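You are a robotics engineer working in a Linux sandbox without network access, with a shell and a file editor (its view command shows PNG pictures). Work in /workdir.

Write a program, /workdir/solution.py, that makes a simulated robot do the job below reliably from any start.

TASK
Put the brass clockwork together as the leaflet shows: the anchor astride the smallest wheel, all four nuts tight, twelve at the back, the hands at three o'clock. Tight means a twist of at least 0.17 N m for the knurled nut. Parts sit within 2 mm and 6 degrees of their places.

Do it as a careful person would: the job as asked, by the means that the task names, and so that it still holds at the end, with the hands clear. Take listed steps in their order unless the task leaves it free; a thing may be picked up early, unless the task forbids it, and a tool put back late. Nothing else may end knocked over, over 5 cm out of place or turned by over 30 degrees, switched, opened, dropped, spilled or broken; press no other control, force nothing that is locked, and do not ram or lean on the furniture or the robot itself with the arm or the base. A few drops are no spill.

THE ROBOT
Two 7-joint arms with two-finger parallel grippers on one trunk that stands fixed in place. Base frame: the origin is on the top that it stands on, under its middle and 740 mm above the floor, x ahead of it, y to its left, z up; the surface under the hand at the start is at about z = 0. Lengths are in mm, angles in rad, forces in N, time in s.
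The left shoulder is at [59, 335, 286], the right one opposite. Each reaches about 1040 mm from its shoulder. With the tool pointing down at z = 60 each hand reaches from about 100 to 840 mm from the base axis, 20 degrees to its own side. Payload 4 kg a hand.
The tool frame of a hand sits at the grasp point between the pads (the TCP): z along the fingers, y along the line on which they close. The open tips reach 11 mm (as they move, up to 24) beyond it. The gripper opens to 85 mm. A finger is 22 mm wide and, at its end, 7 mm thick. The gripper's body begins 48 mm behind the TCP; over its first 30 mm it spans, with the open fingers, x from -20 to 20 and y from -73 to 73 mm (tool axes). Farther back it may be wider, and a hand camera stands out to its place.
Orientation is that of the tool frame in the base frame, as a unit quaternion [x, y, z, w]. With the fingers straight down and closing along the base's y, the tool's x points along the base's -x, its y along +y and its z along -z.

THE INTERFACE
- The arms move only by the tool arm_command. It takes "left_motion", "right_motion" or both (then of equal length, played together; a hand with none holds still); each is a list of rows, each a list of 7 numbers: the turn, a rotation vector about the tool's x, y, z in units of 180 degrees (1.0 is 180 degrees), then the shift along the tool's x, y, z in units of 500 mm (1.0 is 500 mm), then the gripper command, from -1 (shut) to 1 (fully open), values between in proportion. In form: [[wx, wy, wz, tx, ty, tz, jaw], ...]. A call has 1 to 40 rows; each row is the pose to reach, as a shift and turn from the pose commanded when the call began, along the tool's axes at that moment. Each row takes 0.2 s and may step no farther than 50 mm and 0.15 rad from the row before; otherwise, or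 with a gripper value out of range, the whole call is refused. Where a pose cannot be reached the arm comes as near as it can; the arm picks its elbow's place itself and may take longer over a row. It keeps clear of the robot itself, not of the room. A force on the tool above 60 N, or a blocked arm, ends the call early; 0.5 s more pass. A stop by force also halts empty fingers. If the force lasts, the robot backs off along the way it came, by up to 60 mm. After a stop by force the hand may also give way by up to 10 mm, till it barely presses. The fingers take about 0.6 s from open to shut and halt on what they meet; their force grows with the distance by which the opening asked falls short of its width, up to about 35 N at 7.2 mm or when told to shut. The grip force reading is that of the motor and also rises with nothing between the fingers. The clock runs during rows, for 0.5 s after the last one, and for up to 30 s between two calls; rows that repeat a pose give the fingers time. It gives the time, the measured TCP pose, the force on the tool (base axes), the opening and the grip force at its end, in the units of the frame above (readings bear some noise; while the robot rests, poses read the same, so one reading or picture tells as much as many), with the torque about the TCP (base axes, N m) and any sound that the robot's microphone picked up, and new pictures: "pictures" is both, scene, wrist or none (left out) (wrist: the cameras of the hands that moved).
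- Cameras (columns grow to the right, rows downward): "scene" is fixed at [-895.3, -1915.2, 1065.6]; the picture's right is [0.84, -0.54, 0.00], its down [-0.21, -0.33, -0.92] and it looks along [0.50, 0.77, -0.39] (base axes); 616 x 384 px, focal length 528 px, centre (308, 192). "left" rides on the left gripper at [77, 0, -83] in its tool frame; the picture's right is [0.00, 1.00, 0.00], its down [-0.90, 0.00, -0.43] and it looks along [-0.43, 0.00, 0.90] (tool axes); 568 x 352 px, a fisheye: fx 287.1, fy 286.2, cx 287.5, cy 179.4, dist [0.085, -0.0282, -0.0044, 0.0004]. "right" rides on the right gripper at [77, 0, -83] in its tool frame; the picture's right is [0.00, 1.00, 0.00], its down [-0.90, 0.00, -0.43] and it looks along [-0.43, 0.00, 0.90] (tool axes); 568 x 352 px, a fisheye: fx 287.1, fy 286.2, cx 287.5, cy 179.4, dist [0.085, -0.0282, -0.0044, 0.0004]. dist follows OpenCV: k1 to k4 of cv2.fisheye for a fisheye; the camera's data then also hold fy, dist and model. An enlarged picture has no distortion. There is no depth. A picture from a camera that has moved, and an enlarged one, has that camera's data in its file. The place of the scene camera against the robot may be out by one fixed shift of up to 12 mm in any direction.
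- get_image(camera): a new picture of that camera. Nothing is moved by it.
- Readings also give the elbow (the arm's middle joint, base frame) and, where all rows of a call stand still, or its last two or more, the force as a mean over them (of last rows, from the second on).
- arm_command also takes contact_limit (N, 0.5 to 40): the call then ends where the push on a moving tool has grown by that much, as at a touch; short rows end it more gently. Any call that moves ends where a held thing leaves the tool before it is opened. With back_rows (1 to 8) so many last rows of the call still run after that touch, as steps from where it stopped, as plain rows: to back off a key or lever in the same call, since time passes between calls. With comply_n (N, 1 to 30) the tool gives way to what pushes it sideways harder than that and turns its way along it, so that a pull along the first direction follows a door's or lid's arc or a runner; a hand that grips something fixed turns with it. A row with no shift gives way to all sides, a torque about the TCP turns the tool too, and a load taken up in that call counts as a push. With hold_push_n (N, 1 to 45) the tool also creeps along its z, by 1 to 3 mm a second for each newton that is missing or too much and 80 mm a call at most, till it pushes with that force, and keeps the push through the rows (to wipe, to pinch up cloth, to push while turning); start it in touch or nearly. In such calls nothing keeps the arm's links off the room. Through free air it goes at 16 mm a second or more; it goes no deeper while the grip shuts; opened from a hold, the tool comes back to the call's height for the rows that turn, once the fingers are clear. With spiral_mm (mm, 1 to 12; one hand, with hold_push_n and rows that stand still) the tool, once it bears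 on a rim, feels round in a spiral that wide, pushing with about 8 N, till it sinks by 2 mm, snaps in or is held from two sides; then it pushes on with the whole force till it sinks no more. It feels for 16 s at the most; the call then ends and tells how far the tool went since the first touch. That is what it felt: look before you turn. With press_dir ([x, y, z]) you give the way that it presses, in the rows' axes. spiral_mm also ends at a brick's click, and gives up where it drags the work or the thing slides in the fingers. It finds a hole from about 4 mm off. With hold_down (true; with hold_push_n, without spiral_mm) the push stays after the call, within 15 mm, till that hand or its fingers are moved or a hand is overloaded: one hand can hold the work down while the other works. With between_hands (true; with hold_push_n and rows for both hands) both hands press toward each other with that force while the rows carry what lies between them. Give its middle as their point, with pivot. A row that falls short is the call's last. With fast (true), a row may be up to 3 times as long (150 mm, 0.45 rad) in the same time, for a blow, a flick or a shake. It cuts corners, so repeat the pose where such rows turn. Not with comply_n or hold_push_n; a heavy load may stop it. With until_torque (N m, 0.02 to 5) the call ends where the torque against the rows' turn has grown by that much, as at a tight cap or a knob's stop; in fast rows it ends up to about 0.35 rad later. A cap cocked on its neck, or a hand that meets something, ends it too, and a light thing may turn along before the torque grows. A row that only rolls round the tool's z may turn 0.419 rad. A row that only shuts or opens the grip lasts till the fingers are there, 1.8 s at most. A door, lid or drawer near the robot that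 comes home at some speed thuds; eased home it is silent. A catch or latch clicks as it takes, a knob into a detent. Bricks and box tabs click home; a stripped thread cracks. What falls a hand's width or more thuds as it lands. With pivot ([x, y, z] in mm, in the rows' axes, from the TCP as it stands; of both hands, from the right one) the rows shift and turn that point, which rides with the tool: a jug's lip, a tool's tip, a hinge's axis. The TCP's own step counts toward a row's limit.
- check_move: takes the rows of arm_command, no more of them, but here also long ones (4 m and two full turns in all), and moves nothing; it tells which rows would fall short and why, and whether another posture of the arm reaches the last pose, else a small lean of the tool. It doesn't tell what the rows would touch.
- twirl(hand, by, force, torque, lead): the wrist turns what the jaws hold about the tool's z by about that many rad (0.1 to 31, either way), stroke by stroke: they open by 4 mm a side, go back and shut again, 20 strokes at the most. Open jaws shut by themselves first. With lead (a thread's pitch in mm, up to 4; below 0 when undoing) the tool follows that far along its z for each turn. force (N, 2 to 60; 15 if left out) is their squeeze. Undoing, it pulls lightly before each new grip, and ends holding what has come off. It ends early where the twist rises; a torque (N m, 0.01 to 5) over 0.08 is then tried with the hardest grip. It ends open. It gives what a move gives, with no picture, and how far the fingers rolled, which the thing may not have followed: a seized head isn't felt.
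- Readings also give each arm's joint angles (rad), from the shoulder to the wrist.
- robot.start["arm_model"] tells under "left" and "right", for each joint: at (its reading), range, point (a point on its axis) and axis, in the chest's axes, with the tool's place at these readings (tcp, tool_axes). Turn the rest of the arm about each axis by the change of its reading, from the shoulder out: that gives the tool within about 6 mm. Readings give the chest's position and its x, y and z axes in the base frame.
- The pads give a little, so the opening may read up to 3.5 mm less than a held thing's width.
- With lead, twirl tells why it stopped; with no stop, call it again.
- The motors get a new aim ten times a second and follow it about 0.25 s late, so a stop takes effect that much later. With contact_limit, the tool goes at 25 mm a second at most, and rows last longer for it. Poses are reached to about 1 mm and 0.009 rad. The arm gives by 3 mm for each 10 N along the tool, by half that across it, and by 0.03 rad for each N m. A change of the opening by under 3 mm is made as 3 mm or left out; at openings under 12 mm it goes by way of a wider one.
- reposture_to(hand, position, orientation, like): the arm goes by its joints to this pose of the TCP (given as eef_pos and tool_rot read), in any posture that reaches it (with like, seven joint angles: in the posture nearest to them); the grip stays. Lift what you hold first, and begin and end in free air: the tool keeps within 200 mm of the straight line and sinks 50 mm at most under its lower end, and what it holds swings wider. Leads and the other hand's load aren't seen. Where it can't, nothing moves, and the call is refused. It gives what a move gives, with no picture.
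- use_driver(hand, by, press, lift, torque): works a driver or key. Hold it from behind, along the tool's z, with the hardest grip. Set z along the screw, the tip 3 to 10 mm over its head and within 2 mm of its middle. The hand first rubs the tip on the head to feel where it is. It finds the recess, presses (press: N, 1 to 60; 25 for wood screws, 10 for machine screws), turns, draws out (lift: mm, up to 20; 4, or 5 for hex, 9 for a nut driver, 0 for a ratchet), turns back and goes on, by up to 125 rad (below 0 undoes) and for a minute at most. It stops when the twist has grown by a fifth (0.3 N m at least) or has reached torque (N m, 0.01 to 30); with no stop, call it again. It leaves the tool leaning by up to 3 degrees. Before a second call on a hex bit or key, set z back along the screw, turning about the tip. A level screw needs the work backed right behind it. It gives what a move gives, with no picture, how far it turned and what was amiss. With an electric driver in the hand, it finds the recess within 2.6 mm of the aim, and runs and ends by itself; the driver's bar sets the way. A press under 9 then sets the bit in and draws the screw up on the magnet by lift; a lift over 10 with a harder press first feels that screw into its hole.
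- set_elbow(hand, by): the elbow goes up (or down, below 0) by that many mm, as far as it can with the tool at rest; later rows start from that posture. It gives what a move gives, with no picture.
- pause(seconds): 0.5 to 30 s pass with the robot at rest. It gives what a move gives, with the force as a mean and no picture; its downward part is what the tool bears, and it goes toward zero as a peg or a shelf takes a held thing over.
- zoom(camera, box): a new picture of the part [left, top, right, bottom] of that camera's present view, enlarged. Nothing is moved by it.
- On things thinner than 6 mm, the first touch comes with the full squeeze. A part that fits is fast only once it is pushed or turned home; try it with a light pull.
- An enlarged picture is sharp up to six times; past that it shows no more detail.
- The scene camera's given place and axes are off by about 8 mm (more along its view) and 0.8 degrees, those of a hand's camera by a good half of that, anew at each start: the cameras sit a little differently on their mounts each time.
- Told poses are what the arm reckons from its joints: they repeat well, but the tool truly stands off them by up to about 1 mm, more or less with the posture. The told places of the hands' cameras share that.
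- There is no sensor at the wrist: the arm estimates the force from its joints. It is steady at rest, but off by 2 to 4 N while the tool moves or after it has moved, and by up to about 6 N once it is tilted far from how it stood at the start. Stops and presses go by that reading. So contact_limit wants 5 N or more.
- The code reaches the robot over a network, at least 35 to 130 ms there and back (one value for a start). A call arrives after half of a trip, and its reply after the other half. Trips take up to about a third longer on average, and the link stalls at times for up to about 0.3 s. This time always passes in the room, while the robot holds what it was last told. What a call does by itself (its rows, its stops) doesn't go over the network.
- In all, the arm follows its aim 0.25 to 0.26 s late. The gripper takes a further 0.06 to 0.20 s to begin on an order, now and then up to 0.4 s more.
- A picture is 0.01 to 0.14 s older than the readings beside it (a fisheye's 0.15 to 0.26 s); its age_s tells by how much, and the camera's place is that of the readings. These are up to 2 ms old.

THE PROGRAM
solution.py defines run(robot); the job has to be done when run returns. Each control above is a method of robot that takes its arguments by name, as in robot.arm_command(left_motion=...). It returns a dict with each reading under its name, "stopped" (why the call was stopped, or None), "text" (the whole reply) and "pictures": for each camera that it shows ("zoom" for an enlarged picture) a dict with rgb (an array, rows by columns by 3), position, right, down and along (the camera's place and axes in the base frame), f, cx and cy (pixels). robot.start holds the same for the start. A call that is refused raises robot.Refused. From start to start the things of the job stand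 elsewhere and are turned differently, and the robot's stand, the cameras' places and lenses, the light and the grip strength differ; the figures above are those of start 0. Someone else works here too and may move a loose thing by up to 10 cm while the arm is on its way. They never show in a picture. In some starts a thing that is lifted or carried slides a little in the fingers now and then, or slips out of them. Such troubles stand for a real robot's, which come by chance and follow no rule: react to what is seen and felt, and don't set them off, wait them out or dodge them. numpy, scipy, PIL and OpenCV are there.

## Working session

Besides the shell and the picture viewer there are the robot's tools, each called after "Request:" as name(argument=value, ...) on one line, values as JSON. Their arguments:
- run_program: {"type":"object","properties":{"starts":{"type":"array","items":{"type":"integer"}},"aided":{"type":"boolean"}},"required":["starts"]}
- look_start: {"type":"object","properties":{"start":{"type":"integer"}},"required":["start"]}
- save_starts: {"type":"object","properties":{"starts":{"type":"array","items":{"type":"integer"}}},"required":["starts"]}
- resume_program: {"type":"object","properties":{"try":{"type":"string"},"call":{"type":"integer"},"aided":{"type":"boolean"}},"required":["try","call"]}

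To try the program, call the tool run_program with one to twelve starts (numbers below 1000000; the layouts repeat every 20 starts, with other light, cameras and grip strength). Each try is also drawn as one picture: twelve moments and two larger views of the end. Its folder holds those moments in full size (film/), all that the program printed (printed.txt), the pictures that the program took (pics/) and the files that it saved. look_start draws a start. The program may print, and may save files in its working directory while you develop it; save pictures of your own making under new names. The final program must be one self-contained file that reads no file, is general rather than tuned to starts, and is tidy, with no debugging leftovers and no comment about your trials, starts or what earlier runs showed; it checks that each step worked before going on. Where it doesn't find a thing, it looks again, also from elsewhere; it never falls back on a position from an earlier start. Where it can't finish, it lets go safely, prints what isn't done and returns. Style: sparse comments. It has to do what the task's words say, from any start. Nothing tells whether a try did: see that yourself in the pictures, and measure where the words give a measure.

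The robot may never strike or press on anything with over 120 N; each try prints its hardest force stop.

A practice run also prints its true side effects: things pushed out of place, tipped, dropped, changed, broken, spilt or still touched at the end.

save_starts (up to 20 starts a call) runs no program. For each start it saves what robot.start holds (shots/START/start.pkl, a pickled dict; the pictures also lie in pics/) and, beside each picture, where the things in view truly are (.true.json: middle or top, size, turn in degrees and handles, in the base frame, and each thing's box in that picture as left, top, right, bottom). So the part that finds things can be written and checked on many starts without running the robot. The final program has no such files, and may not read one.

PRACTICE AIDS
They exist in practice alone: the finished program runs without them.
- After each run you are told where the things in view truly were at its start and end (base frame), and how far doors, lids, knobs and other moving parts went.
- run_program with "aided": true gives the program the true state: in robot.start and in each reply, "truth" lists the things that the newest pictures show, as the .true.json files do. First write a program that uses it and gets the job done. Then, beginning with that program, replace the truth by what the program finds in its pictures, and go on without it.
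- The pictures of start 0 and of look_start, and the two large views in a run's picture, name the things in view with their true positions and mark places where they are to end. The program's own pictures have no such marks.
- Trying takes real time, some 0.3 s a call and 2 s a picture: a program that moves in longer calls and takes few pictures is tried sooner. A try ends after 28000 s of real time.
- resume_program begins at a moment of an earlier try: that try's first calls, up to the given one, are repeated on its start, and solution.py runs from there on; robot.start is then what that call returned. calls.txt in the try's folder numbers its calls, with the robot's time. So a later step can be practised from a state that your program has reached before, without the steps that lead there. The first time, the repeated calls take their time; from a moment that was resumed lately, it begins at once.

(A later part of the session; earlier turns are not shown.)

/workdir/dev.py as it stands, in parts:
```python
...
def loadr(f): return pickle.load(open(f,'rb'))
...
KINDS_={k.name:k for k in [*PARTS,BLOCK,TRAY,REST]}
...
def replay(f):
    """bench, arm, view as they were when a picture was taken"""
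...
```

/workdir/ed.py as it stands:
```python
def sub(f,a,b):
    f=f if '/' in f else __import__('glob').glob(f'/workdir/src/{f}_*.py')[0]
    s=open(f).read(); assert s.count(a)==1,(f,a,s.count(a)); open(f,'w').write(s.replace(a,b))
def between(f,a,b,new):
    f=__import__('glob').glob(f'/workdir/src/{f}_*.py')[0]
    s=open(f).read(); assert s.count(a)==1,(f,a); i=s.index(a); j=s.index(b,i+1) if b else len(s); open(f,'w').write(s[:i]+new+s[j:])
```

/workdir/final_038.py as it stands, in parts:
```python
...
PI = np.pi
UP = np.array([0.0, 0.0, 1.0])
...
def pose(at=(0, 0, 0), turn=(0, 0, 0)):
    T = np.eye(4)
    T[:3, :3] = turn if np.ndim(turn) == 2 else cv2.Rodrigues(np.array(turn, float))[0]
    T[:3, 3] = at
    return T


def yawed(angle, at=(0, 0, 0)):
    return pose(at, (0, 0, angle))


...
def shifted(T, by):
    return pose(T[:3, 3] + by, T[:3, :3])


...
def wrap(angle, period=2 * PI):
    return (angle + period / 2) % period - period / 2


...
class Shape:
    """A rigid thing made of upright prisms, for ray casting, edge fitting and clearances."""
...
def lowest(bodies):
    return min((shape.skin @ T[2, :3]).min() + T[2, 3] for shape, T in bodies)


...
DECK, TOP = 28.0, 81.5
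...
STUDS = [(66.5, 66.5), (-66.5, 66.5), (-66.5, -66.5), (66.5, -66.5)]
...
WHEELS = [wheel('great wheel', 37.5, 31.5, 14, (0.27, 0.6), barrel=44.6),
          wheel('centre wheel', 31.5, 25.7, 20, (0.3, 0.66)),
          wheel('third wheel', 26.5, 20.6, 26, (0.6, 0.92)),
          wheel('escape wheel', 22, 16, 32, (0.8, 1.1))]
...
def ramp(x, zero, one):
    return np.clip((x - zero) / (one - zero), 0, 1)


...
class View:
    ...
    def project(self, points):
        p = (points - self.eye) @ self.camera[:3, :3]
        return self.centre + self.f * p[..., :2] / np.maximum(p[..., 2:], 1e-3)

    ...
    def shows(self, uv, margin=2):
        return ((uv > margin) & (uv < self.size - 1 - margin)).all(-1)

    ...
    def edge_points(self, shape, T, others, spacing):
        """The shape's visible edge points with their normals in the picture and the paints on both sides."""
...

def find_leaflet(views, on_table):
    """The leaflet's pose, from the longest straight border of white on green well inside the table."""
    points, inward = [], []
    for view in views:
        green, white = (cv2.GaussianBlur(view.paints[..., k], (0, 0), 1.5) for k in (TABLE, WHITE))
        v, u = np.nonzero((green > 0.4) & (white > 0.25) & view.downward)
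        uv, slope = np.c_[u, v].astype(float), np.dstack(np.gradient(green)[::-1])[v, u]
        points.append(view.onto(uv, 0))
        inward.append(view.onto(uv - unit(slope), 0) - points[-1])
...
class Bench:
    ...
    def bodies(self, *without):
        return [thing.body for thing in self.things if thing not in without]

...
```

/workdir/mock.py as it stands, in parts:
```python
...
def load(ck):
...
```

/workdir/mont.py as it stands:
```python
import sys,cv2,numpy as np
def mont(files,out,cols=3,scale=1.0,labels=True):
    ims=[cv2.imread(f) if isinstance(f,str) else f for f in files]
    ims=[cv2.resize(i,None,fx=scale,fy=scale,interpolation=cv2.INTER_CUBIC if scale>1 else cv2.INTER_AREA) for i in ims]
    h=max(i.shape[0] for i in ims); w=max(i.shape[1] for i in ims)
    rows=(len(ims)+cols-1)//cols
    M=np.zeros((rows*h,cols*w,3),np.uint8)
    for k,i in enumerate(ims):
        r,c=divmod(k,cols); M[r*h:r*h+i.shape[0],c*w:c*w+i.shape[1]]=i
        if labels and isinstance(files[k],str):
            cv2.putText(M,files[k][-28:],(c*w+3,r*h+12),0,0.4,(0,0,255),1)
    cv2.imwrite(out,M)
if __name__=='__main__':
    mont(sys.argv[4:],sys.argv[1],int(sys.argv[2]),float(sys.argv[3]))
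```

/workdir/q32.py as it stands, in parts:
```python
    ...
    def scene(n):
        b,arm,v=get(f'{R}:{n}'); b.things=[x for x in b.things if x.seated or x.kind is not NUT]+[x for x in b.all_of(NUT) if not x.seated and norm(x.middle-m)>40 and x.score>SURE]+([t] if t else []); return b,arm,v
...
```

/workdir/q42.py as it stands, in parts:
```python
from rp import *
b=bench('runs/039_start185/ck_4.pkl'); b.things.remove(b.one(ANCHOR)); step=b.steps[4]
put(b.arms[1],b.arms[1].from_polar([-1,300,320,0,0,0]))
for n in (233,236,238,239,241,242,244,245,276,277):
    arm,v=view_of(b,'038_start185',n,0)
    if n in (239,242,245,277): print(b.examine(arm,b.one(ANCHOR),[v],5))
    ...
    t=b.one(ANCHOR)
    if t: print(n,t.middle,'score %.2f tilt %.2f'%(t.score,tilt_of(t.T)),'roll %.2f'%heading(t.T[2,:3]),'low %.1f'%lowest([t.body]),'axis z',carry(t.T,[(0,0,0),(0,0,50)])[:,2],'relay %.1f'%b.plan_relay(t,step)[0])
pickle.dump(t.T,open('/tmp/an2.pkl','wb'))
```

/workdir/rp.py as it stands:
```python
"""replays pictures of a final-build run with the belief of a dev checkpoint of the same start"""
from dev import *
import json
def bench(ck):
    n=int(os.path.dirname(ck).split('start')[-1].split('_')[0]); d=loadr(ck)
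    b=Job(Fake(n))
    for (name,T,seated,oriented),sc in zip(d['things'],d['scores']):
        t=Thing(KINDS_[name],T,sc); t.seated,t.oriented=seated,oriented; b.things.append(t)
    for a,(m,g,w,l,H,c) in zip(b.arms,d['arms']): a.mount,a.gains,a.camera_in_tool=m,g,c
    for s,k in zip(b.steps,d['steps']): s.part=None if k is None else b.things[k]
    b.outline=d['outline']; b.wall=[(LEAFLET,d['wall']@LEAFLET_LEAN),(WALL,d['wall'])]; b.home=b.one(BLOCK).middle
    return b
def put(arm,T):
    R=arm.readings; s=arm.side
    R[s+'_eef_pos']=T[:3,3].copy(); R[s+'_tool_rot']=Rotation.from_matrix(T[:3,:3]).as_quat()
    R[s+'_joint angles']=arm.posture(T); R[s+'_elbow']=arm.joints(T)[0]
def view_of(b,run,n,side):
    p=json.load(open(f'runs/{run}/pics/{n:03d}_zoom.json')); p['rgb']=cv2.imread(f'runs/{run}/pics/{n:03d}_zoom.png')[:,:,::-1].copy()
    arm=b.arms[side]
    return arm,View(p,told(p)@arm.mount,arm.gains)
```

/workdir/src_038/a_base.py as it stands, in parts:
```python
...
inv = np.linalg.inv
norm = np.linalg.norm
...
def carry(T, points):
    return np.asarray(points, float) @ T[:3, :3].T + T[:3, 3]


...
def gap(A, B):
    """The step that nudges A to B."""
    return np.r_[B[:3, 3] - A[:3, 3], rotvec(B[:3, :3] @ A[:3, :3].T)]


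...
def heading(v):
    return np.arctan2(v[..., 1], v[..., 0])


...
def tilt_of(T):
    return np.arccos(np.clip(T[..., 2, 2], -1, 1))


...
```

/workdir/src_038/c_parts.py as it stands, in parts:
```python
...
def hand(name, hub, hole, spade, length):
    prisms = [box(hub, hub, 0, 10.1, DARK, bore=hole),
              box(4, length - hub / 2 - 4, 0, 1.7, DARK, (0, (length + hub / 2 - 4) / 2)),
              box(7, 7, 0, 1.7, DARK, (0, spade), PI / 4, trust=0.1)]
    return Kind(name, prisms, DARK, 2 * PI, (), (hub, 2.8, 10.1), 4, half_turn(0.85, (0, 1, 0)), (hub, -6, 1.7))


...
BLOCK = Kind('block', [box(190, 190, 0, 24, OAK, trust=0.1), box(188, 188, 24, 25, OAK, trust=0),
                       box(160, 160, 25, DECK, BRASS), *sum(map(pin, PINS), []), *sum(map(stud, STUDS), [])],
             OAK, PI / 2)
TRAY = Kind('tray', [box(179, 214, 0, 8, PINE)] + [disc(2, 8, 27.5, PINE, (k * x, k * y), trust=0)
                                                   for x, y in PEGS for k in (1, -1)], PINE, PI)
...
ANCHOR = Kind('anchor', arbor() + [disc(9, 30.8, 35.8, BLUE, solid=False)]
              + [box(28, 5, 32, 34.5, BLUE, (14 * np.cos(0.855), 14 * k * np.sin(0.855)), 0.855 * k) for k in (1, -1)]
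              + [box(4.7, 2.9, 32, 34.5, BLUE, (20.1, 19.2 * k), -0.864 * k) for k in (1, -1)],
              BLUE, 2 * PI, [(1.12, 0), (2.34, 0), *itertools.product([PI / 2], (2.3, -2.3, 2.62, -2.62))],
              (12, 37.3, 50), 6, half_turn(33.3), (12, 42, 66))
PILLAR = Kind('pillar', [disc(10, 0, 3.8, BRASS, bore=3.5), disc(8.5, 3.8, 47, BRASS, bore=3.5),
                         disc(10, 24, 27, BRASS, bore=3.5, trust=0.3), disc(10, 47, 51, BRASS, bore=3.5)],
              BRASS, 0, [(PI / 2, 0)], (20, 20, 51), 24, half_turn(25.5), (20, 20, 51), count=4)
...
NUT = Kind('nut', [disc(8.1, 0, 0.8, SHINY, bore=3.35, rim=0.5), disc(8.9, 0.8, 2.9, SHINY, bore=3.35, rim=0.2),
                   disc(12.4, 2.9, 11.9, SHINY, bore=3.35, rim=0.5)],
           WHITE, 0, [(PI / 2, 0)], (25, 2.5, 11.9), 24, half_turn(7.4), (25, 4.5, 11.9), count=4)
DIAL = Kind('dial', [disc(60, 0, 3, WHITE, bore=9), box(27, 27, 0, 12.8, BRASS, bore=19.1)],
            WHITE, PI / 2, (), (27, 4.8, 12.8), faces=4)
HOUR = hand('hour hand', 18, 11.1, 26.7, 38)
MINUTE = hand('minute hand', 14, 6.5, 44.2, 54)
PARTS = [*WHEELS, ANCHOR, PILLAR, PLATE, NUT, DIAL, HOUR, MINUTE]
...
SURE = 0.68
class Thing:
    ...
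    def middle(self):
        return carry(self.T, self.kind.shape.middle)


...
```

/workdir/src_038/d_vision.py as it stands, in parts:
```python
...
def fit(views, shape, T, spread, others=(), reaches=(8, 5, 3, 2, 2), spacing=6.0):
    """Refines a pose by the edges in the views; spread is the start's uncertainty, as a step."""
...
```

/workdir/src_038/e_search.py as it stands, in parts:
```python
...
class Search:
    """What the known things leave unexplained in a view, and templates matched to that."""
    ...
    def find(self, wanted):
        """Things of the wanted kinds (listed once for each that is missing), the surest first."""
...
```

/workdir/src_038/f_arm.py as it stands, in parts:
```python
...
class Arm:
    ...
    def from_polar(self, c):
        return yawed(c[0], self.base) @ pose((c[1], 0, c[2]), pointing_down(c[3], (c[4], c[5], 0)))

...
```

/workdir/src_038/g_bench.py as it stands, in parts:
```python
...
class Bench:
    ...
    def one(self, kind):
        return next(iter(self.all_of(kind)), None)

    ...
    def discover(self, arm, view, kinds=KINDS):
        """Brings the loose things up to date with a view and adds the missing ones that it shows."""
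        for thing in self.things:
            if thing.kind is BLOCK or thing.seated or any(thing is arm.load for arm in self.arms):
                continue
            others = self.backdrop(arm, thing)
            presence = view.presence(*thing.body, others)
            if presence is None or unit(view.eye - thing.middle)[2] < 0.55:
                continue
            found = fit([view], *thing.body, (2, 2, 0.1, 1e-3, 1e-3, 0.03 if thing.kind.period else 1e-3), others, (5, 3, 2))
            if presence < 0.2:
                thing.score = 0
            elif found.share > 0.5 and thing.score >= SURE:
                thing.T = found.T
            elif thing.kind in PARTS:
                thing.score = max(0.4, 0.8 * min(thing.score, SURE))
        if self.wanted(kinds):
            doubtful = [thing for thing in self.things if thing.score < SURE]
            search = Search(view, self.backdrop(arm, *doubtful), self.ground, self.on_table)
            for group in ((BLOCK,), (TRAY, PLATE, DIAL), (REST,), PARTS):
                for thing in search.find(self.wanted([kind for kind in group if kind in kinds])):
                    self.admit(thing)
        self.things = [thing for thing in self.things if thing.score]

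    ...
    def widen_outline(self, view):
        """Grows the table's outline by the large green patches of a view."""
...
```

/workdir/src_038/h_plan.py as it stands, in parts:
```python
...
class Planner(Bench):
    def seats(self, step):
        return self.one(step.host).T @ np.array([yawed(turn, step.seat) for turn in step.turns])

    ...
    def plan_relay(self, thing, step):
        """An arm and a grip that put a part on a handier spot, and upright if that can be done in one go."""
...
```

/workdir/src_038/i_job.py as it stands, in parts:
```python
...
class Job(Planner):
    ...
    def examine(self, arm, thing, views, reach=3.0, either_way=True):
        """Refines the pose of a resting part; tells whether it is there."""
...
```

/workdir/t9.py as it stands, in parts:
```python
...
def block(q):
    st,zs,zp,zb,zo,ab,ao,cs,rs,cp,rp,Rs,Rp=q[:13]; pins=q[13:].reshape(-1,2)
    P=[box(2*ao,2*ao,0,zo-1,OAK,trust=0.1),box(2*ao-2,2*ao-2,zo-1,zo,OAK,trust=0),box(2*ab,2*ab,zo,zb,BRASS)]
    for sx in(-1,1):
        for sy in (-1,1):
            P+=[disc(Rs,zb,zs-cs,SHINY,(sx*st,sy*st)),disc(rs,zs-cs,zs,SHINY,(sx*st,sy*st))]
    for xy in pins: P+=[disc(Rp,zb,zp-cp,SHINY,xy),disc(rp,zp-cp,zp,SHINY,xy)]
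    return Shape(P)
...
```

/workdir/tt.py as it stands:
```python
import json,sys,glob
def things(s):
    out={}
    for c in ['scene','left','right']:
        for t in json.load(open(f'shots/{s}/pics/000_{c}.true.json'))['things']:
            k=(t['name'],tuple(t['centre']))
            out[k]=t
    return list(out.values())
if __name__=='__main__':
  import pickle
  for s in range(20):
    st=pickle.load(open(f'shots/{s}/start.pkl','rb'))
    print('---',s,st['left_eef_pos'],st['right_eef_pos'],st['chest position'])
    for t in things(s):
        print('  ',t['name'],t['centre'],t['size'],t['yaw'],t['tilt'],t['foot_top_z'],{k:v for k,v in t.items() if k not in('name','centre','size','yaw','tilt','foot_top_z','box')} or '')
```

```bash
cd /workdir && cat > q43.py <<'E'
from rp import *
b=bench('runs/039_start185/ck_4.pkl')
print([(t.kind.name,round(t.score,2)) for t in b.things])
for miss in (NUT,PILLAR,HOUR,MINUTE,DIAL,None):
  for side in (0,1):
    b=bench('runs/039_start185/ck_4.pkl'); b.things.remove(b.one(ANCHOR)); step=b.steps[4]
    if miss: b.things.remove(b.one(miss))
    put(b.arms[1],b.arms[1].from_polar([-1,300,320,0,0,0])); out=[]
    for n in (233,236,238,239,241):
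        arm,v=view_of(b,'038_start185',n,side)
        if n in (239,242,245,277): b.examine(arm,b.one(ANCHOR),[v],5)
        else: b.discover(arm,v)
        t=b.one(ANCHOR)
        if t: out.append((n,[(x.kind.name,round(x.score,2),round(norm(x.middle-t.middle))) for x in b.things if x is not t and norm(x.middle-t.middle)<50]))
    b.shake=1.5
    print(miss and miss.name,side,out,'relay %.1f'%b.plan_relay(t,step)[0],t.middle)
E
python q43.py | grep -v -E '^(flip|anchor:)'
```

```text
[('block', 1.0), ('tray', 1.0), ('nut', np.float64(0.87)), ('pillar', np.float64(0.85)), ('third wheel', np.float64(0.89)), ('dial', np.float64(0.84)), ('pillar', np.float64(0.83)), ('hour hand', np.float64(0.77)), ('great wheel', np.float64(0.91)), ('front plate', np.float64(0.74)), ('nut', np.float64(0.89)), ('pillar', np.float64(0.86)), ('nut', np.float64(0.86)), ('nut', np.float64(0.8)), ('pillar', np.float64(0.85)), ('anchor', np.float64(0.69)), ('minute hand', np.float64(0.74)), ('centre wheel', np.float64(0.94)), ('escape wheel', np.float64(0.88))]
nut 0 [(233, []), (236, []), (238, []), (239, []), (241, [])] relay 13.9 [474.3  252.18  10.92]
nut 1 [(236, []), (238, []), (239, []), (241, [])] relay 12.1 [475.95 255.74   2.06]
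pillar 0 [(233, []), (236, []), (238, []), (239, []), (241, [])] relay 13.9 [474.3  252.18  10.92]
pillar 1 [(236, []), (238, []), (239, []), (241, [])] relay 12.1 [475.95 255.74   2.06]
hour hand 0 [(233, []), (236, []), (238, []), (239, []), (241, [])] relay 13.9 [474.3  252.18  10.92]
hour hand 1 [(236, []), (238, []), (239, []), (241, [])] relay 12.1 [475.95 255.74   2.06]
minute hand 0 [(233, []), (236, []), (238, []), (239, []), (241, [])] relay 13.9 [474.3  252.18  10.92]
minute hand 1 [(236, []), (238, []), (239, []), (241, [])] relay 12.1 [475.95 255.74   2.06]
dial 0 [(233, []), (236, []), (238, []), (239, []), (241, [])] relay 13.9 [474.3  252.18  10.92]
dial 1 [(236, []), (238, []), (239, []), (241, [])] relay 12.1 [475.95 255.74   2.06]
None 0 [(233, []), (236, []), (238, []), (239, []), (241, [])] relay 13.9 [474.3  252.18  10.92]
None 1 [(236, []), (238, []), (239, []), (241, [])] relay 12.1 [475.95 255.74   2.06]
```

```bash
cd /workdir && cat > q44.py <<'E'
from rp import *
b=bench('runs/039_start185/ck_4.pkl'); step=b.steps[4]
print('tray',b.one(TRAY).middle,np.degrees(heading(b.one(TRAY).T[:3,0])))
put(b.arms[1],b.arms[1].from_polar([-1,300,320,0,0,0]))
for n in (213,216,218,221,233,236,238):
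    arm,v=view_of(b,'038_start185',n,0)
    if n==233: b.things.remove(b.one(ANCHOR))
    old=list(b.things); b.discover(arm,v)
    print(n,'new',[(t.kind.name,t.middle.round(),round(t.score,2)) for t in b.things if t not in old],'gone',[t.kind.name for t in old if t not in b.things],'tray',b.one(TRAY).middle,'doubtful',[t.kind.name for t in b.things if t.score<SURE])
E
python q44.py; python - <<'E'
import cv2,numpy as np,glob
from mont import mont
ims=[]
for n in (213,216,233,236,238,239):
    im=cv2.imread(f'/workdir/runs/038_start185/pics/{n}_zoom.png'); s=400/max(im.shape[:2]); im=cv2.resize(im,None,fx=s,fy=s,interpolation=cv2.INTER_AREA); cv2.putText(im,str(n),(3,14),0,0.5,(0,0,255),1); ims.append(im)
mont(ims,'/workdir/v/a.png',3)
E
```

```text
tray [328.19 273.24  13.77] 6.676148945389228
213 new [] gone [] tray [328.19 273.24  13.77] doubtful []
216 new [] gone [] tray [328.19 273.24  13.77] doubtful []
218 new [] gone [] tray [330.62 275.44  13.77] doubtful []
221 new [] gone [] tray [330.62 275.44  13.77] doubtful []
233 new [('anchor', array([475., 253.,  12.]), np.float64(0.61))] gone [] tray [331.89 274.48  13.77] doubtful ['anchor']
236 new [] gone [] tray [331.89 274.48  13.77] doubtful []
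238 new [] gone [] tray [330.24 273.36  13.77] doubtful []
```

View /workdir/v/a.png

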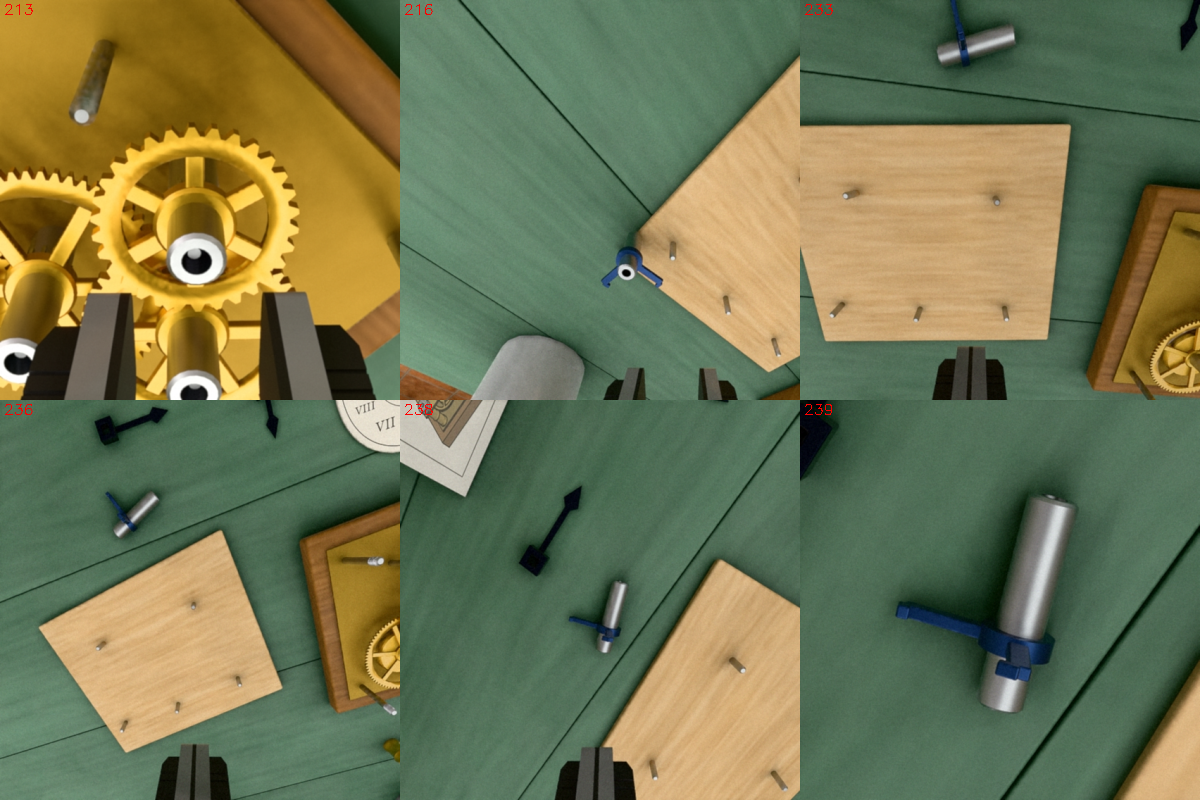

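```bash
cd /workdir && cat > q45.py <<'E'
from rp import *
pics=sorted(glob.glob('runs/038_start185/pics/*_zoom.png')); vs=sorted(glob.glob('runs/039_start185/v*.pkl'))
print(len(pics),len(vs))
for k,(p,f) in enumerate(zip(pics,vs)):
    d=loadr(f); j=json.load(open(p[:-3]+'json'))
    dist=norm(np.array(j['position'])-d['picture']['position'])
    print(f"{k}:{p[-12:-9]}:{d['who']}:{d['side'][0]}:{dist:.0f}",end=' ')
E
python q45.py; grep -v -E '\[v[0-9]' runs/039_start185/log.txt | sed -n '/checkpoint 4/,$p' | cut -c1-150
```

```text
93 69
0:001:get_bearings:l:0 1:002:get_bearings:r:0 2:003:get_bearings:l:0 3:004:get_bearings:r:0 4:008:calibrate:l:1 5:012:calibrate:l:0 6:015:calibrate:l:1 7:017:calibrate:l:0 8:020:calibrate:l:1 9:022:calibrate:l:1 10:029:calibrate:r:1 11:032:calibrate:r:0 12:035:calibrate:r:1 13:037:calibrate:r:1 14:040:calibrate:r:1 15:042:calibrate:r:0 16:045:survey:r:1 17:051:survey:l:1 18:056:survey:l:0 19:065:survey:r:1 20:068:survey:l:2 21:070:survey:l:1 22:073:survey:l:3 23:076:survey:l:1 24:080:survey:r:1 25:082:survey:r:1 26:084:survey:r:1 27:088:survey:r:1 28:092:take_stock:l:2 29:093:take_stock:l:2 30:095:approach:l:2 31:102:gauge:l:1 32:103:sight_seat:l:1 33:104:sight_seat:l:1 34:112:sits_right:l:2 35:115:take_stock:l:9 36:116:take_stock:l:9 37:119:approach:l:1 38:126:gauge:l:1 39:127:sight_seat:l:1 40:128:sight_seat:l:1 41:136:sits_right:l:2 42:141:take_stock:r:2 43:142:take_stock:r:2 44:145:approach:r:1 45:151:gauge:r:1 46:152:sight_seat:r:1 47:153:sight_seat:r:1 48:160:sits_right:r:2 49:167:take_stock:r:105 50:168:take_stock:r:105 51:170:take_stock:l:86 52:177:take_stock:l:118 53:188:approach:l:158 54:189:gauge:l:106 55:192:take_stock:r:81 56:202:take_stock:r:226 57:203:approach:r:285 58:204:gauge:r:1 59:213:sight_seat:r:51 60:216:sight_seat:r:398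 61:218:sits_right:r:369 62:221:take_stock:l:8 63:222:take_stock:l:8 64:224:approach:l:1 65:233:gauge:l:126 66:236:sight_seat:l:136 67:238:sight_seat:l:159 68:239:sits_right:l:159  377.9   495 == checkpoint 4 after call 182
 377.9   495 plan anchor: direct 2.8 relay inf
 383.4   503 anchor: share 0.77 presence 0.77 tilt 0.000 moved [ 0.71  0.37  1.61 -0.04  0.12 -2.7 ]
 385.9   506 anchor: share 0.74 presence 0.81 tilt 0.015 moved [  0.49  -0.41   1.17 -10.42  10.67  -3.72]
 385.9   506 grip: left last True lean 0.30 tool 0.31
 391.5   511 gripped 10.4 22.0 [1.0, 0.5, 0.4] [-0.19  0.04  0.07 -0.   -0.   -0.01]
 403.2   531 anchor in hand: share 0.67 0.76 moved [-0.42  0.06  0.21 -9.76 -0.05  3.02]
 403.2   532 block: share 0.80 moved [-2.16  0.61  0.35  0.    0.    0.44]
 403.2   534 guide: share 0.87 moved [-0.03 -0.1   0.02  0.    0.   -0.11]
 410.3   546 lowered [ 0.26 -0.37  2.59  0.   -0.   -0.  ] [0.4, -0.2, 1.4]
 413.4   551 anchor: share 0.81 presence 0.70 tilt 0.000 moved [-0.09  0.23  1.72 -0.    0.    2.66]
 413.4   551 confirm [-0.09  0.23  1.72 -0.   -0.    0.  ]
 413.4   551 == checkpoint 5 after call 203
```

```bash
cd /workdir && cat > q46.py <<'E'
from rp import *
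pics=sorted(glob.glob('runs/038_start185/pics/*_zoom.png')); vs=sorted(glob.glob('runs/039_start185/v*.pkl'))
b,_,_=replay(vs[16]); b.things=[t for t in b.things if t.kind is BLOCK]
def see(k,side=None):
    n=int(pics[k][-12:-9]); d=loadr(vs[k])
    if side is None: b.readings.update(d['readings']); side=d['side']=='right'
    arm,v=view_of(b,'038_start185',n,int(side))
    if k<49: v.hiding=arm.hand()[:1]
    old=list(b.things)
    if k<28: b.widen_outline(v)
    b.discover(arm,v)
    print(n,'new',[(t.kind.name,*t.middle.round(),round(float(t.score),2)) for t in b.things if t not in old],'gone',[t.kind.name for t in old if t not in b.things],'doubtful',[t.kind.name for t in b.things if t.score<SURE])
def seat(i):
    s=b.steps[i]; t=b.one(s.kind); t.T=b.seats(s)[0]; t.seated=True; t.score=1; s.part=t
for k in range(16,29): see(k)
seat(0); see(35); seat(1); see(42); seat(2); see(49,1); see(53,1); seat(3)
put(b.arms[1],b.arms[1].from_polar([-1,300,320,0,0,0]))
for k in (60,61,62): see(k,0)
b.things.remove(b.one(ANCHOR))
for k in (65,66,67): see(k,0)
print(b.plan_relay(b.one(ANCHOR),b.steps[4])[0])
E
python q46.py | sed 's/np.float64//g'
```

```text
45 new [('tray', (353.0), (258.0), (14.0), 1.0), ('nut', (136.0), (-77.0), (6.0), 0.87), ('pillar', (127.0), (39.0), (25.0), 0.84), ('third wheel', (132.0), (111.0), (25.0), 0.71), ('escape wheel', (105.0), (218.0), (25.0), 0.69)] gone [] doubtful []
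51 new [('dial', (497.0), (1.0), (7.0), 0.84), ('pillar', (499.0), (-94.0), (25.0), 0.82), ('minute hand', (532.0), (227.0), (5.0), 0.81), ('hour hand', (508.0), (114.0), (5.0), 0.78), ('great wheel', (411.0), (208.0), (34.0), 0.72), ('anchor', (239.0), (376.0), (25.0), 0.67), ('centre wheel', (341.0), (388.0), (26.0), 0.61), ('nut', (216.0), (414.0), (13.0), 0.51)] gone [] doubtful ['anchor', 'centre wheel', 'nut']
56 new [('front plate', (439.0), (-236.0), (22.0), 0.73), ('nut', (178.0), (-294.0), (6.0), 0.88), ('pillar', (231.0), (-216.0), (25.0), 0.86), ('nut', (307.0), (-299.0), (6.0), 0.79), ('nut', (160.0), (-174.0), (6.0), 0.79)] gone ['nut'] doubtful ['anchor', 'centre wheel']
65 new [('pillar', (399.0), (-114.0), (26.0), 0.85)] gone [] doubtful ['anchor', 'centre wheel']
68 new [] gone [] doubtful ['anchor', 'centre wheel']
70 new [] gone [] doubtful []
73 new [] gone [] doubtful []
76 new [] gone [] doubtful []
80 new [] gone [] doubtful []
82 new [] gone [] doubtful []
84 new [] gone [] doubtful []
88 new [] gone [] doubtful []
92 new [] gone [] doubtful []
115 new [] gone [] doubtful ['centre wheel']
141 new [] gone [] doubtful []
167 new [] gone [] doubtful []
188 new [('escape wheel', (101.0), (174.0), (26.0), 0.7)] gone ['escape wheel'] doubtful []
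216 new [] gone [] doubtful ['anchor']
218 new [] gone [] doubtful []
221 new [] gone [] doubtful []
233 new [('anchor', (475.0), (253.0), (12.0), 0.62)] gone [] doubtful ['anchor']
236 new [] gone [] doubtful []
238 new [] gone [] doubtful []
inf
```

```bash
cd /workdir && cat > q47.py <<'E'
from dev import *
import re
for d in sorted(glob.glob('runs/0[23][0-9]_start*')):
    if int(d[5:8])<24 or not os.path.exists(d+'/log.txt'): continue
    L=open(d+'/log.txt').read().split('\n')
    for i,l in enumerate(L):
        m=re.search(r'Setback: the (.*) left the fingers',l)
        if not m: continue
        name=m.group(1); prev=[x for x in L[:i] if '[v' in x]; nxt=[re.search(r'\[v(\d+) (\w+)',x).groups() for x in L[i:] if '[v' in x]
        who=re.search(r'\[v(\d+) (\w+)',prev[-1]).group(2)
        out='?'
        try:
            d0=loadr(f'{d}/v{nxt[0][0]}.pkl'); old=[T for n,T,s in d0['things'] if n==name]
            B=[T for n,T,s in d0['things'] if n=='block'][0]
            for k,(v,w) in enumerate(nxt[1:40]):
                x=loadr(f'{d}/v{v}.pkl'); now=[T for n,T,s in x['things'] if n==name]
                new=[T for T in now if all(norm(T[:3,3]-O[:3,3])>8 for O in old)]
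                if new:
                    T=new[0]; p=carry(inv(B),carry(T,KINDS_[name].shape.middle)); out=f'found after {k+1} views at {p.round()} tilt {tilt_of(T):.2f}'+(' ONBLOCK' if np.abs(p[:2]).max()<95 else ''); break
        except Exception as e: out='err '+str(e)[:30]
        print(d[5:],name,'| after',who,'|',out)
E
python q47.py
```

```text
024_start63 anchor | after approach | found after 1 views at [-440. -121.   25.] tilt 0.00
024_start63 pillar | after approach | found after 1 views at [  49. -149.   25.] tilt 0.00
024_start78 pillar | after approach | found after 1 views at [290. -45.  10.] tilt 1.56
027_start102 pillar | after approach | found after 1 views at [ 361. -141.   25.] tilt 0.00
027_start102 hour hand | after approach | found after 1 views at [ -8. -27.  86.] tilt 0.00 ONBLOCK
027_start105 front plate | after approach | found after 1 views at [253. 126.  27.] tilt 0.00
027_start113 anchor | after approach | found after 1 views at [-432. -116.   13.] tilt 1.57
027_start113 anchor | after approach | ?
027_start113 anchor | after approach | err list index out of range
027_start114 great wheel | after approach | found after 1 views at [-257.  236.   25.] tilt 0.01
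027_start116 pillar | after approach | found after 1 views at [407. -51.  11.] tilt 1.54
027_start116 pillar | after approach | found after 1 views at [391. 409.  26.] tilt 0.00
027_start116 pillar | after approach | found after 1 views at [392. 406.  25.] tilt 0.00
027_start116 pillar | after approach | found after 1 views at [471. 393.   5.] tilt 1.68
027_start116 pillar | after approach | found after 1 views at [466. 395.   8.] tilt 1.60
027_start116 pillar | after approach | found after 1 views at [336. -58.  10.] tilt 1.56
027_start116 pillar | after approach | found after 1 views at [358. 405.  26.] tilt 0.00
027_start116 pillar | after approach | found after 1 views at [357. 439.  25.] tilt 0.00
027_start117 nut | after approach | found after 1 views at [  84. -152.    5.] tilt 0.00
027_start117 minute hand | after approach | found after 1 views at [-214.  220.    4.] tilt 0.00
032_start121 nut | after approach | found after 1 views at [288. -86.   6.] tilt 0.00
032_start127 anchor | after sight_load | found after 1 views at [217. 143.  13.] tilt 1.47
032_start133 pillar | after approach | found after 1 views at [-133. -161.   26.] tilt 0.00
032_start133 pillar | after approach | found after 1 views at [-134. -159.   26.] tilt 0.00
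032_start133 nut | after approach | found after 2 views at [-133. -105.   12.] tilt 1.57
032_start133 nut | after approach | found after 1 views at [-481.   29.    6.] tilt 0.00
032_start136 pillar | after approach | found after 2 views at [ -87. -203.   17.] tilt 1.59
032_start136 nut | after approach | found after 1 views at [-24. 224.   6.] tilt 0.00
032_start136 nut | after approach | found after 1 views at [ 86. 312.   6.] tilt 0.00
032_start136 nut | after approach | found after 1 views at [-103.  389.    6.] tilt 0.00
032_start136 nut | after approach | found after 1 views at [-48. 253.   6.] tilt 0.00
032_start136 nut | after approach | found after 1 views at [-68. 394.   6.] tilt 0.00
035_start144 escape wheel | after approach | found after 1 views at [-118.  -20.   25.] tilt 0.01
035_start144 pillar | after approach | found after 1 views at [   2. -156.    9.] tilt 1.53
035_start144 pillar | after approach | found after 1 views at [-353.  278.    9.] tilt 1.60
037_start148 anchor | after approach | found after 1 views at [-454.  -55.   11.] tilt 1.58
037_start149 nut | after approach | found after 2 views at [ 222. -106.   10.] tilt 1.62
037_start152 great wheel | after approach | found after 1 views at [-138.  248.   27.] tilt 0.01
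037_start152 centre wheel | after approach | found after 1 views at [-343.  232.   26.] tilt 0.88
037_start152 escape wheel | after approach | found after 1 views at [-227.  -69.   26.] tilt 0.01
037_start154 block | after sight_block | found after 2 views at [ -6. -35.  46.] tilt 0.00 ONBLOCK
037_start163 nut | after approach | found after 1 views at [122. -32.  12.] tilt 1.58
037_start163 nut | after approach | found after 1 views at [128. -89.   5.] tilt 0.00
037_start164 third wheel | after approach | found after 1 views at [-139.   16.   24.] tilt 0.01
037_start164 pillar | after approach | found after 1 views at [  73. -146.   25.] tilt 0.00
```

```bash
cd /workdir && python - <<'E'
from ed import *
sub('g',"""            found = fit([view], *thing.body, (2, 2, 0.1, 1e-3, 1e-3, 0.03 if thing.kind.period else 1e-3), others, (5, 3, 2))
""","""            settings = (2, 2, 0.1, 1e-3, 1e-3, 0.03 if thing.kind.period else 1e-3), others, (5, 3, 2)
            found = fit([view], *thing.body, *settings)
            if thing.kind not in PARTS and found.share < 0.65:
                finds = Search(view, others, lambda point: 0, self.on_table).find([thing.kind])
                print(f'{thing.kind.name} refound: {found.share:.2f}', [(round(fit([view], *find.body, *settings).share, 2), gap(thing.T, find.T)) for find in finds])  # dev
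                found = max([found, *(fit([view], *find.body, *settings) for find in finds)], key=lambda found: found.share)
""")
E
python q46.py | sed 's/np.float64//g' | cut -c1-200
```

```text
45 new [('tray', (353.0), (258.0), (14.0), 1.0), ('nut', (136.0), (-77.0), (6.0), 0.87), ('pillar', (127.0), (39.0), (25.0), 0.84), ('third wheel', (132.0), (111.0), (25.0), 0.71), ('escape wheel', (1
tray refound: 0.41 [((0.8), array([-23.01,  17.5 ,   0.18,  -0.  ,   0.  ,  -1.57]))]
51 new [('dial', (497.0), (1.0), (7.0), 0.84), ('pillar', (499.0), (-94.0), (25.0), 0.82), ('minute hand', (532.0), (227.0), (5.0), 0.81), ('hour hand', (508.0), (114.0), (5.0), 0.78), ('great wheel',
56 new [('front plate', (439.0), (-236.0), (22.0), 0.73), ('nut', (178.0), (-294.0), (6.0), 0.88), ('pillar', (231.0), (-216.0), (25.0), 0.86), ('nut', (307.0), (-299.0), (6.0), 0.79), ('nut', (160.0)
65 new [('pillar', (399.0), (-114.0), (26.0), 0.85)] gone [] doubtful ['centre wheel']
68 new [] gone [] doubtful ['centre wheel', 'anchor']
70 new [] gone [] doubtful []
73 new [] gone [] doubtful []
76 new [] gone [] doubtful []
80 new [] gone [] doubtful []
82 new [] gone [] doubtful []
84 new [] gone [] doubtful []
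88 new [] gone [] doubtful []
92 new [] gone [] doubtful []
115 new [] gone [] doubtful []
141 new [] gone [] doubtful []
167 new [] gone [] doubtful []
188 new [('escape wheel', (101.0), (174.0), (26.0), 0.7)] gone ['escape wheel'] doubtful []
216 new [] gone [] doubtful []
218 new [] gone [] doubtful []
221 new [] gone [] doubtful []
tray refound: 0.55 [((1.0), array([ 0.84, -0.49,  1.72,  0.  ,  0.  , -0.  ]))]
233 new [('anchor', (475.0), (253.0), (12.0), 0.61)] gone [] doubtful ['anchor']
236 new [] gone [] doubtful []
238 new [] gone [] doubtful []
10.952585224156497
```

```bash
cd /workdir
python - <<'E'
from ed import *
sub('e',"def find_leaflet(views, on_table):",'''def stray_edges(view, scene, slack):
    """For each of eight directions, how clearly an edge that the scene does not explain runs within slack pixels."""
    dx, dy = (cv2.Sobel(view.lab[..., 0], cv2.CV_32F, *order) / 8 for order in ((1, 0), (0, 1)))
    strength, angle = ramp(np.hypot(dx, dy), 1, 3.5), np.arctan2(dy, dx)
    known = np.zeros((8, *angle.shape), np.float32)
    for n, (shape, T) in enumerate(scene):
        local, normal = view.edge_points(shape, T, scene[:n] + scene[n + 1:], 1.5)[:2]
        u, v = np.rint(view.project(carry(T, local))).astype(int).T
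        for k in (-1, 0, 1):
            known[(np.rint(heading(normal) * 8 / PI).astype(int) + k) % 8, v, u] = 1
    near = cv2.getStructuringElement(cv2.MORPH_ELLIPSE, (2 * slack + 1,) * 2)
    edges = [strength * ramp(np.abs(wrap(angle - k * PI / 8, PI)), 0.4, 0.2) * (1 - cv2.dilate(known[k], near)) for k in range(8)]
    return np.array([cv2.GaussianBlur(cv2.dilate(cv2.blur(edge, (3, 3)), near), (0, 0), slack / 2) for edge in edges])


def find_tumbled(view, kind, block, scene):
    """Fits, the best first, of a round part that lies anyhow on the block, where its paint need not stand out."""
    trunk = Shape(kind.shape.prisms[kind.shape.round])
    edges = stray_edges(view, scene, round(1.7 * view.f / norm(view.eye - block.middle)))
    edges -= 0.5 * edges.mean(0)
    spots = carry(block.T, np.dstack([*np.mgrid[-99:100:3, -99:100:3], np.zeros((67, 67))]).reshape(-1, 3)) - block.T[:3, 3]
    offers = []
    for lean, level in itertools.product(np.arange(0, PI / (1 + kind.reversible) + 0.1, 0.26), (DECK, DECK + 22)):
        for turn in np.linspace(0, 2 * PI, 1 + int(22 * np.sin(lean) + 0.5), endpoint=False):
            T = yawed(turn) @ pose(turn=(0, lean, 0))
            T = shifted(T, (block.middle - carry(T, trunk.middle)) * (1, 1, 0) + (level - lowest([(trunk, T)])) * UP)
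            local, normal, trust = view.edge_points(trunk, T, [], 12)[:3]
            u, v = np.clip(view.project(carry(T, local)[:, None] + spots), 0, view.size - 1).astype(int).T
            scores = edges[np.rint(heading(normal) * 8 / PI).astype(int) % 8, v, u] @ trust / (trust.sum() + 3)
            offers.append((scores.max(), shifted(T, spots[scores.argmax()])))
    spread = (5, 5, 10, 0.15, 0.15, 0.15)
    fits = [fit([view], trunk, T, spread, scene, (10, 7, 5, 3, 2)) for _, T in sorted(offers, key=lambda offer: -offer[0])[:16]]
    rolls = np.arange(0, kind.period + 0.01, 0.35)
    fits = [fit([view], kind.shape, found.T @ yawed(roll), spread, scene, (7, 5, 3, 2))
            for found in sorted(fits, key=lambda found: -found.share)[:3] for roll in rolls]
    return sorted(fits, key=lambda found: -found.share)


def find_leaflet(views, on_table):''')
E
cat > q48.py <<'E'
from rp import *
b=bench('runs/039_start197/ck_0.pkl'); b.things.remove(b.one(WHEELS[0])); blk=b.one(BLOCK); ims=[]
pics=sorted(int(os.path.basename(f).split('_')[0]) for f in glob.glob('runs/038_start197/pics/*_zoom.png')); cnt=0
for n in [n for n in pics if n>=77]:
    arm,v=view_of(b,'038_start197',n,0)
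    if not v.shows(v.project(carry(blk.T,[(*s,DECK) for s in STUDS]))).all() or norm(v.eye-blk.middle)>400: continue
    sh=[fit([view_of(b,'038_start197',n,s)[1]],*blk.body,(.3,.3,.3,1e-4,1e-4,1e-3),[],(3,2)).share for s in (0,1)]
    arm,v=view_of(b,'038_start197',n,int(np.argmax(sh)))
    t0=time.time(); fs=find_tumbled(v,WHEELS[0],blk,b.bodies())
    print(n,arm.side,'%.0f mm %.2f mm/px'%(norm(v.eye-blk.middle),norm(v.eye-blk.middle)/v.f),'%.1f s'%(time.time()-t0),[(round(float(f.share),2),carry(f.T,WHEELS[0].shape.middle).round(),round(float(tilt_of(f.T)),2)) for f in fs[:1]+fs[-1:]])
    cnt+=1
    if cnt>=12: break
E
python q48.py
```

```text
77 left 247 mm 0.55 mm/px 20.2 s [(0.64, array([451., -25.,  79.]), 1.54), (0.35, array([459., -12.,  81.]), 1.67)]
79 left 311 mm 0.70 mm/px 17.8 s [(0.69, array([531.,  62.,  60.]), 0.64), (0.52, array([540.,  56.,  83.]), 0.63)]
86 right 303 mm 0.74 mm/px 16.1 s [(0.76, array([532.,  59.,  65.]), 0.64), (0.63, array([534.,  57.,  72.]), 0.64)]
126 left 233 mm 0.55 mm/px 20.3 s [(0.82, array([460., -70.,  64.]), 1.56), (0.0, array([460., -70.,  64.]), 1.56)]
209 left 343 mm 0.80 mm/px 14.5 s [(0.73, array([529.,  63.,  60.]), 1.44), (0.5, array([557.,  48.,  99.]), 1.08)]
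317 left 332 mm 0.79 mm/px 15.0 s [(0.75, array([531.,  61.,  62.]), 0.64), (0.45, array([469., -36.,  87.]), 1.43)]
353 left 254 mm 0.61 mm/px 18.4 s [(0.76, array([532.,  61.,  63.]), 0.65), (0.53, array([529.,  60.,  68.]), 0.63)]
424 left 296 mm 0.75 mm/px 15.7 s [(0.76, array([531.,  56.,  67.]), 0.99), (0.56, array([539.,  44.,  48.]), 2.18)]
522 right 287 mm 0.73 mm/px 17.7 s [(0.77, array([531.,  61.,  66.]), 0.65), (0.61, array([531.,  61.,  64.]), 0.65)]
623 left 322 mm 0.77 mm/px 15.3 s [(0.68, array([531.,  61.,  60.]), 0.65), (0.48, array([532.,  62.,  68.]), 0.57)]
714 left 309 mm 0.72 mm/px 14.2 s [(0.75, array([531.,  58.,  66.]), 1.09), (0.56, array([532.,  61.,  59.]), 0.66)]
748 left 254 mm 0.52 mm/px 18.8 s [(1.0, array([628., -62.,  70.]), 1.27), (0.53, array([529.,  62.,  60.]), 0.61)]
```

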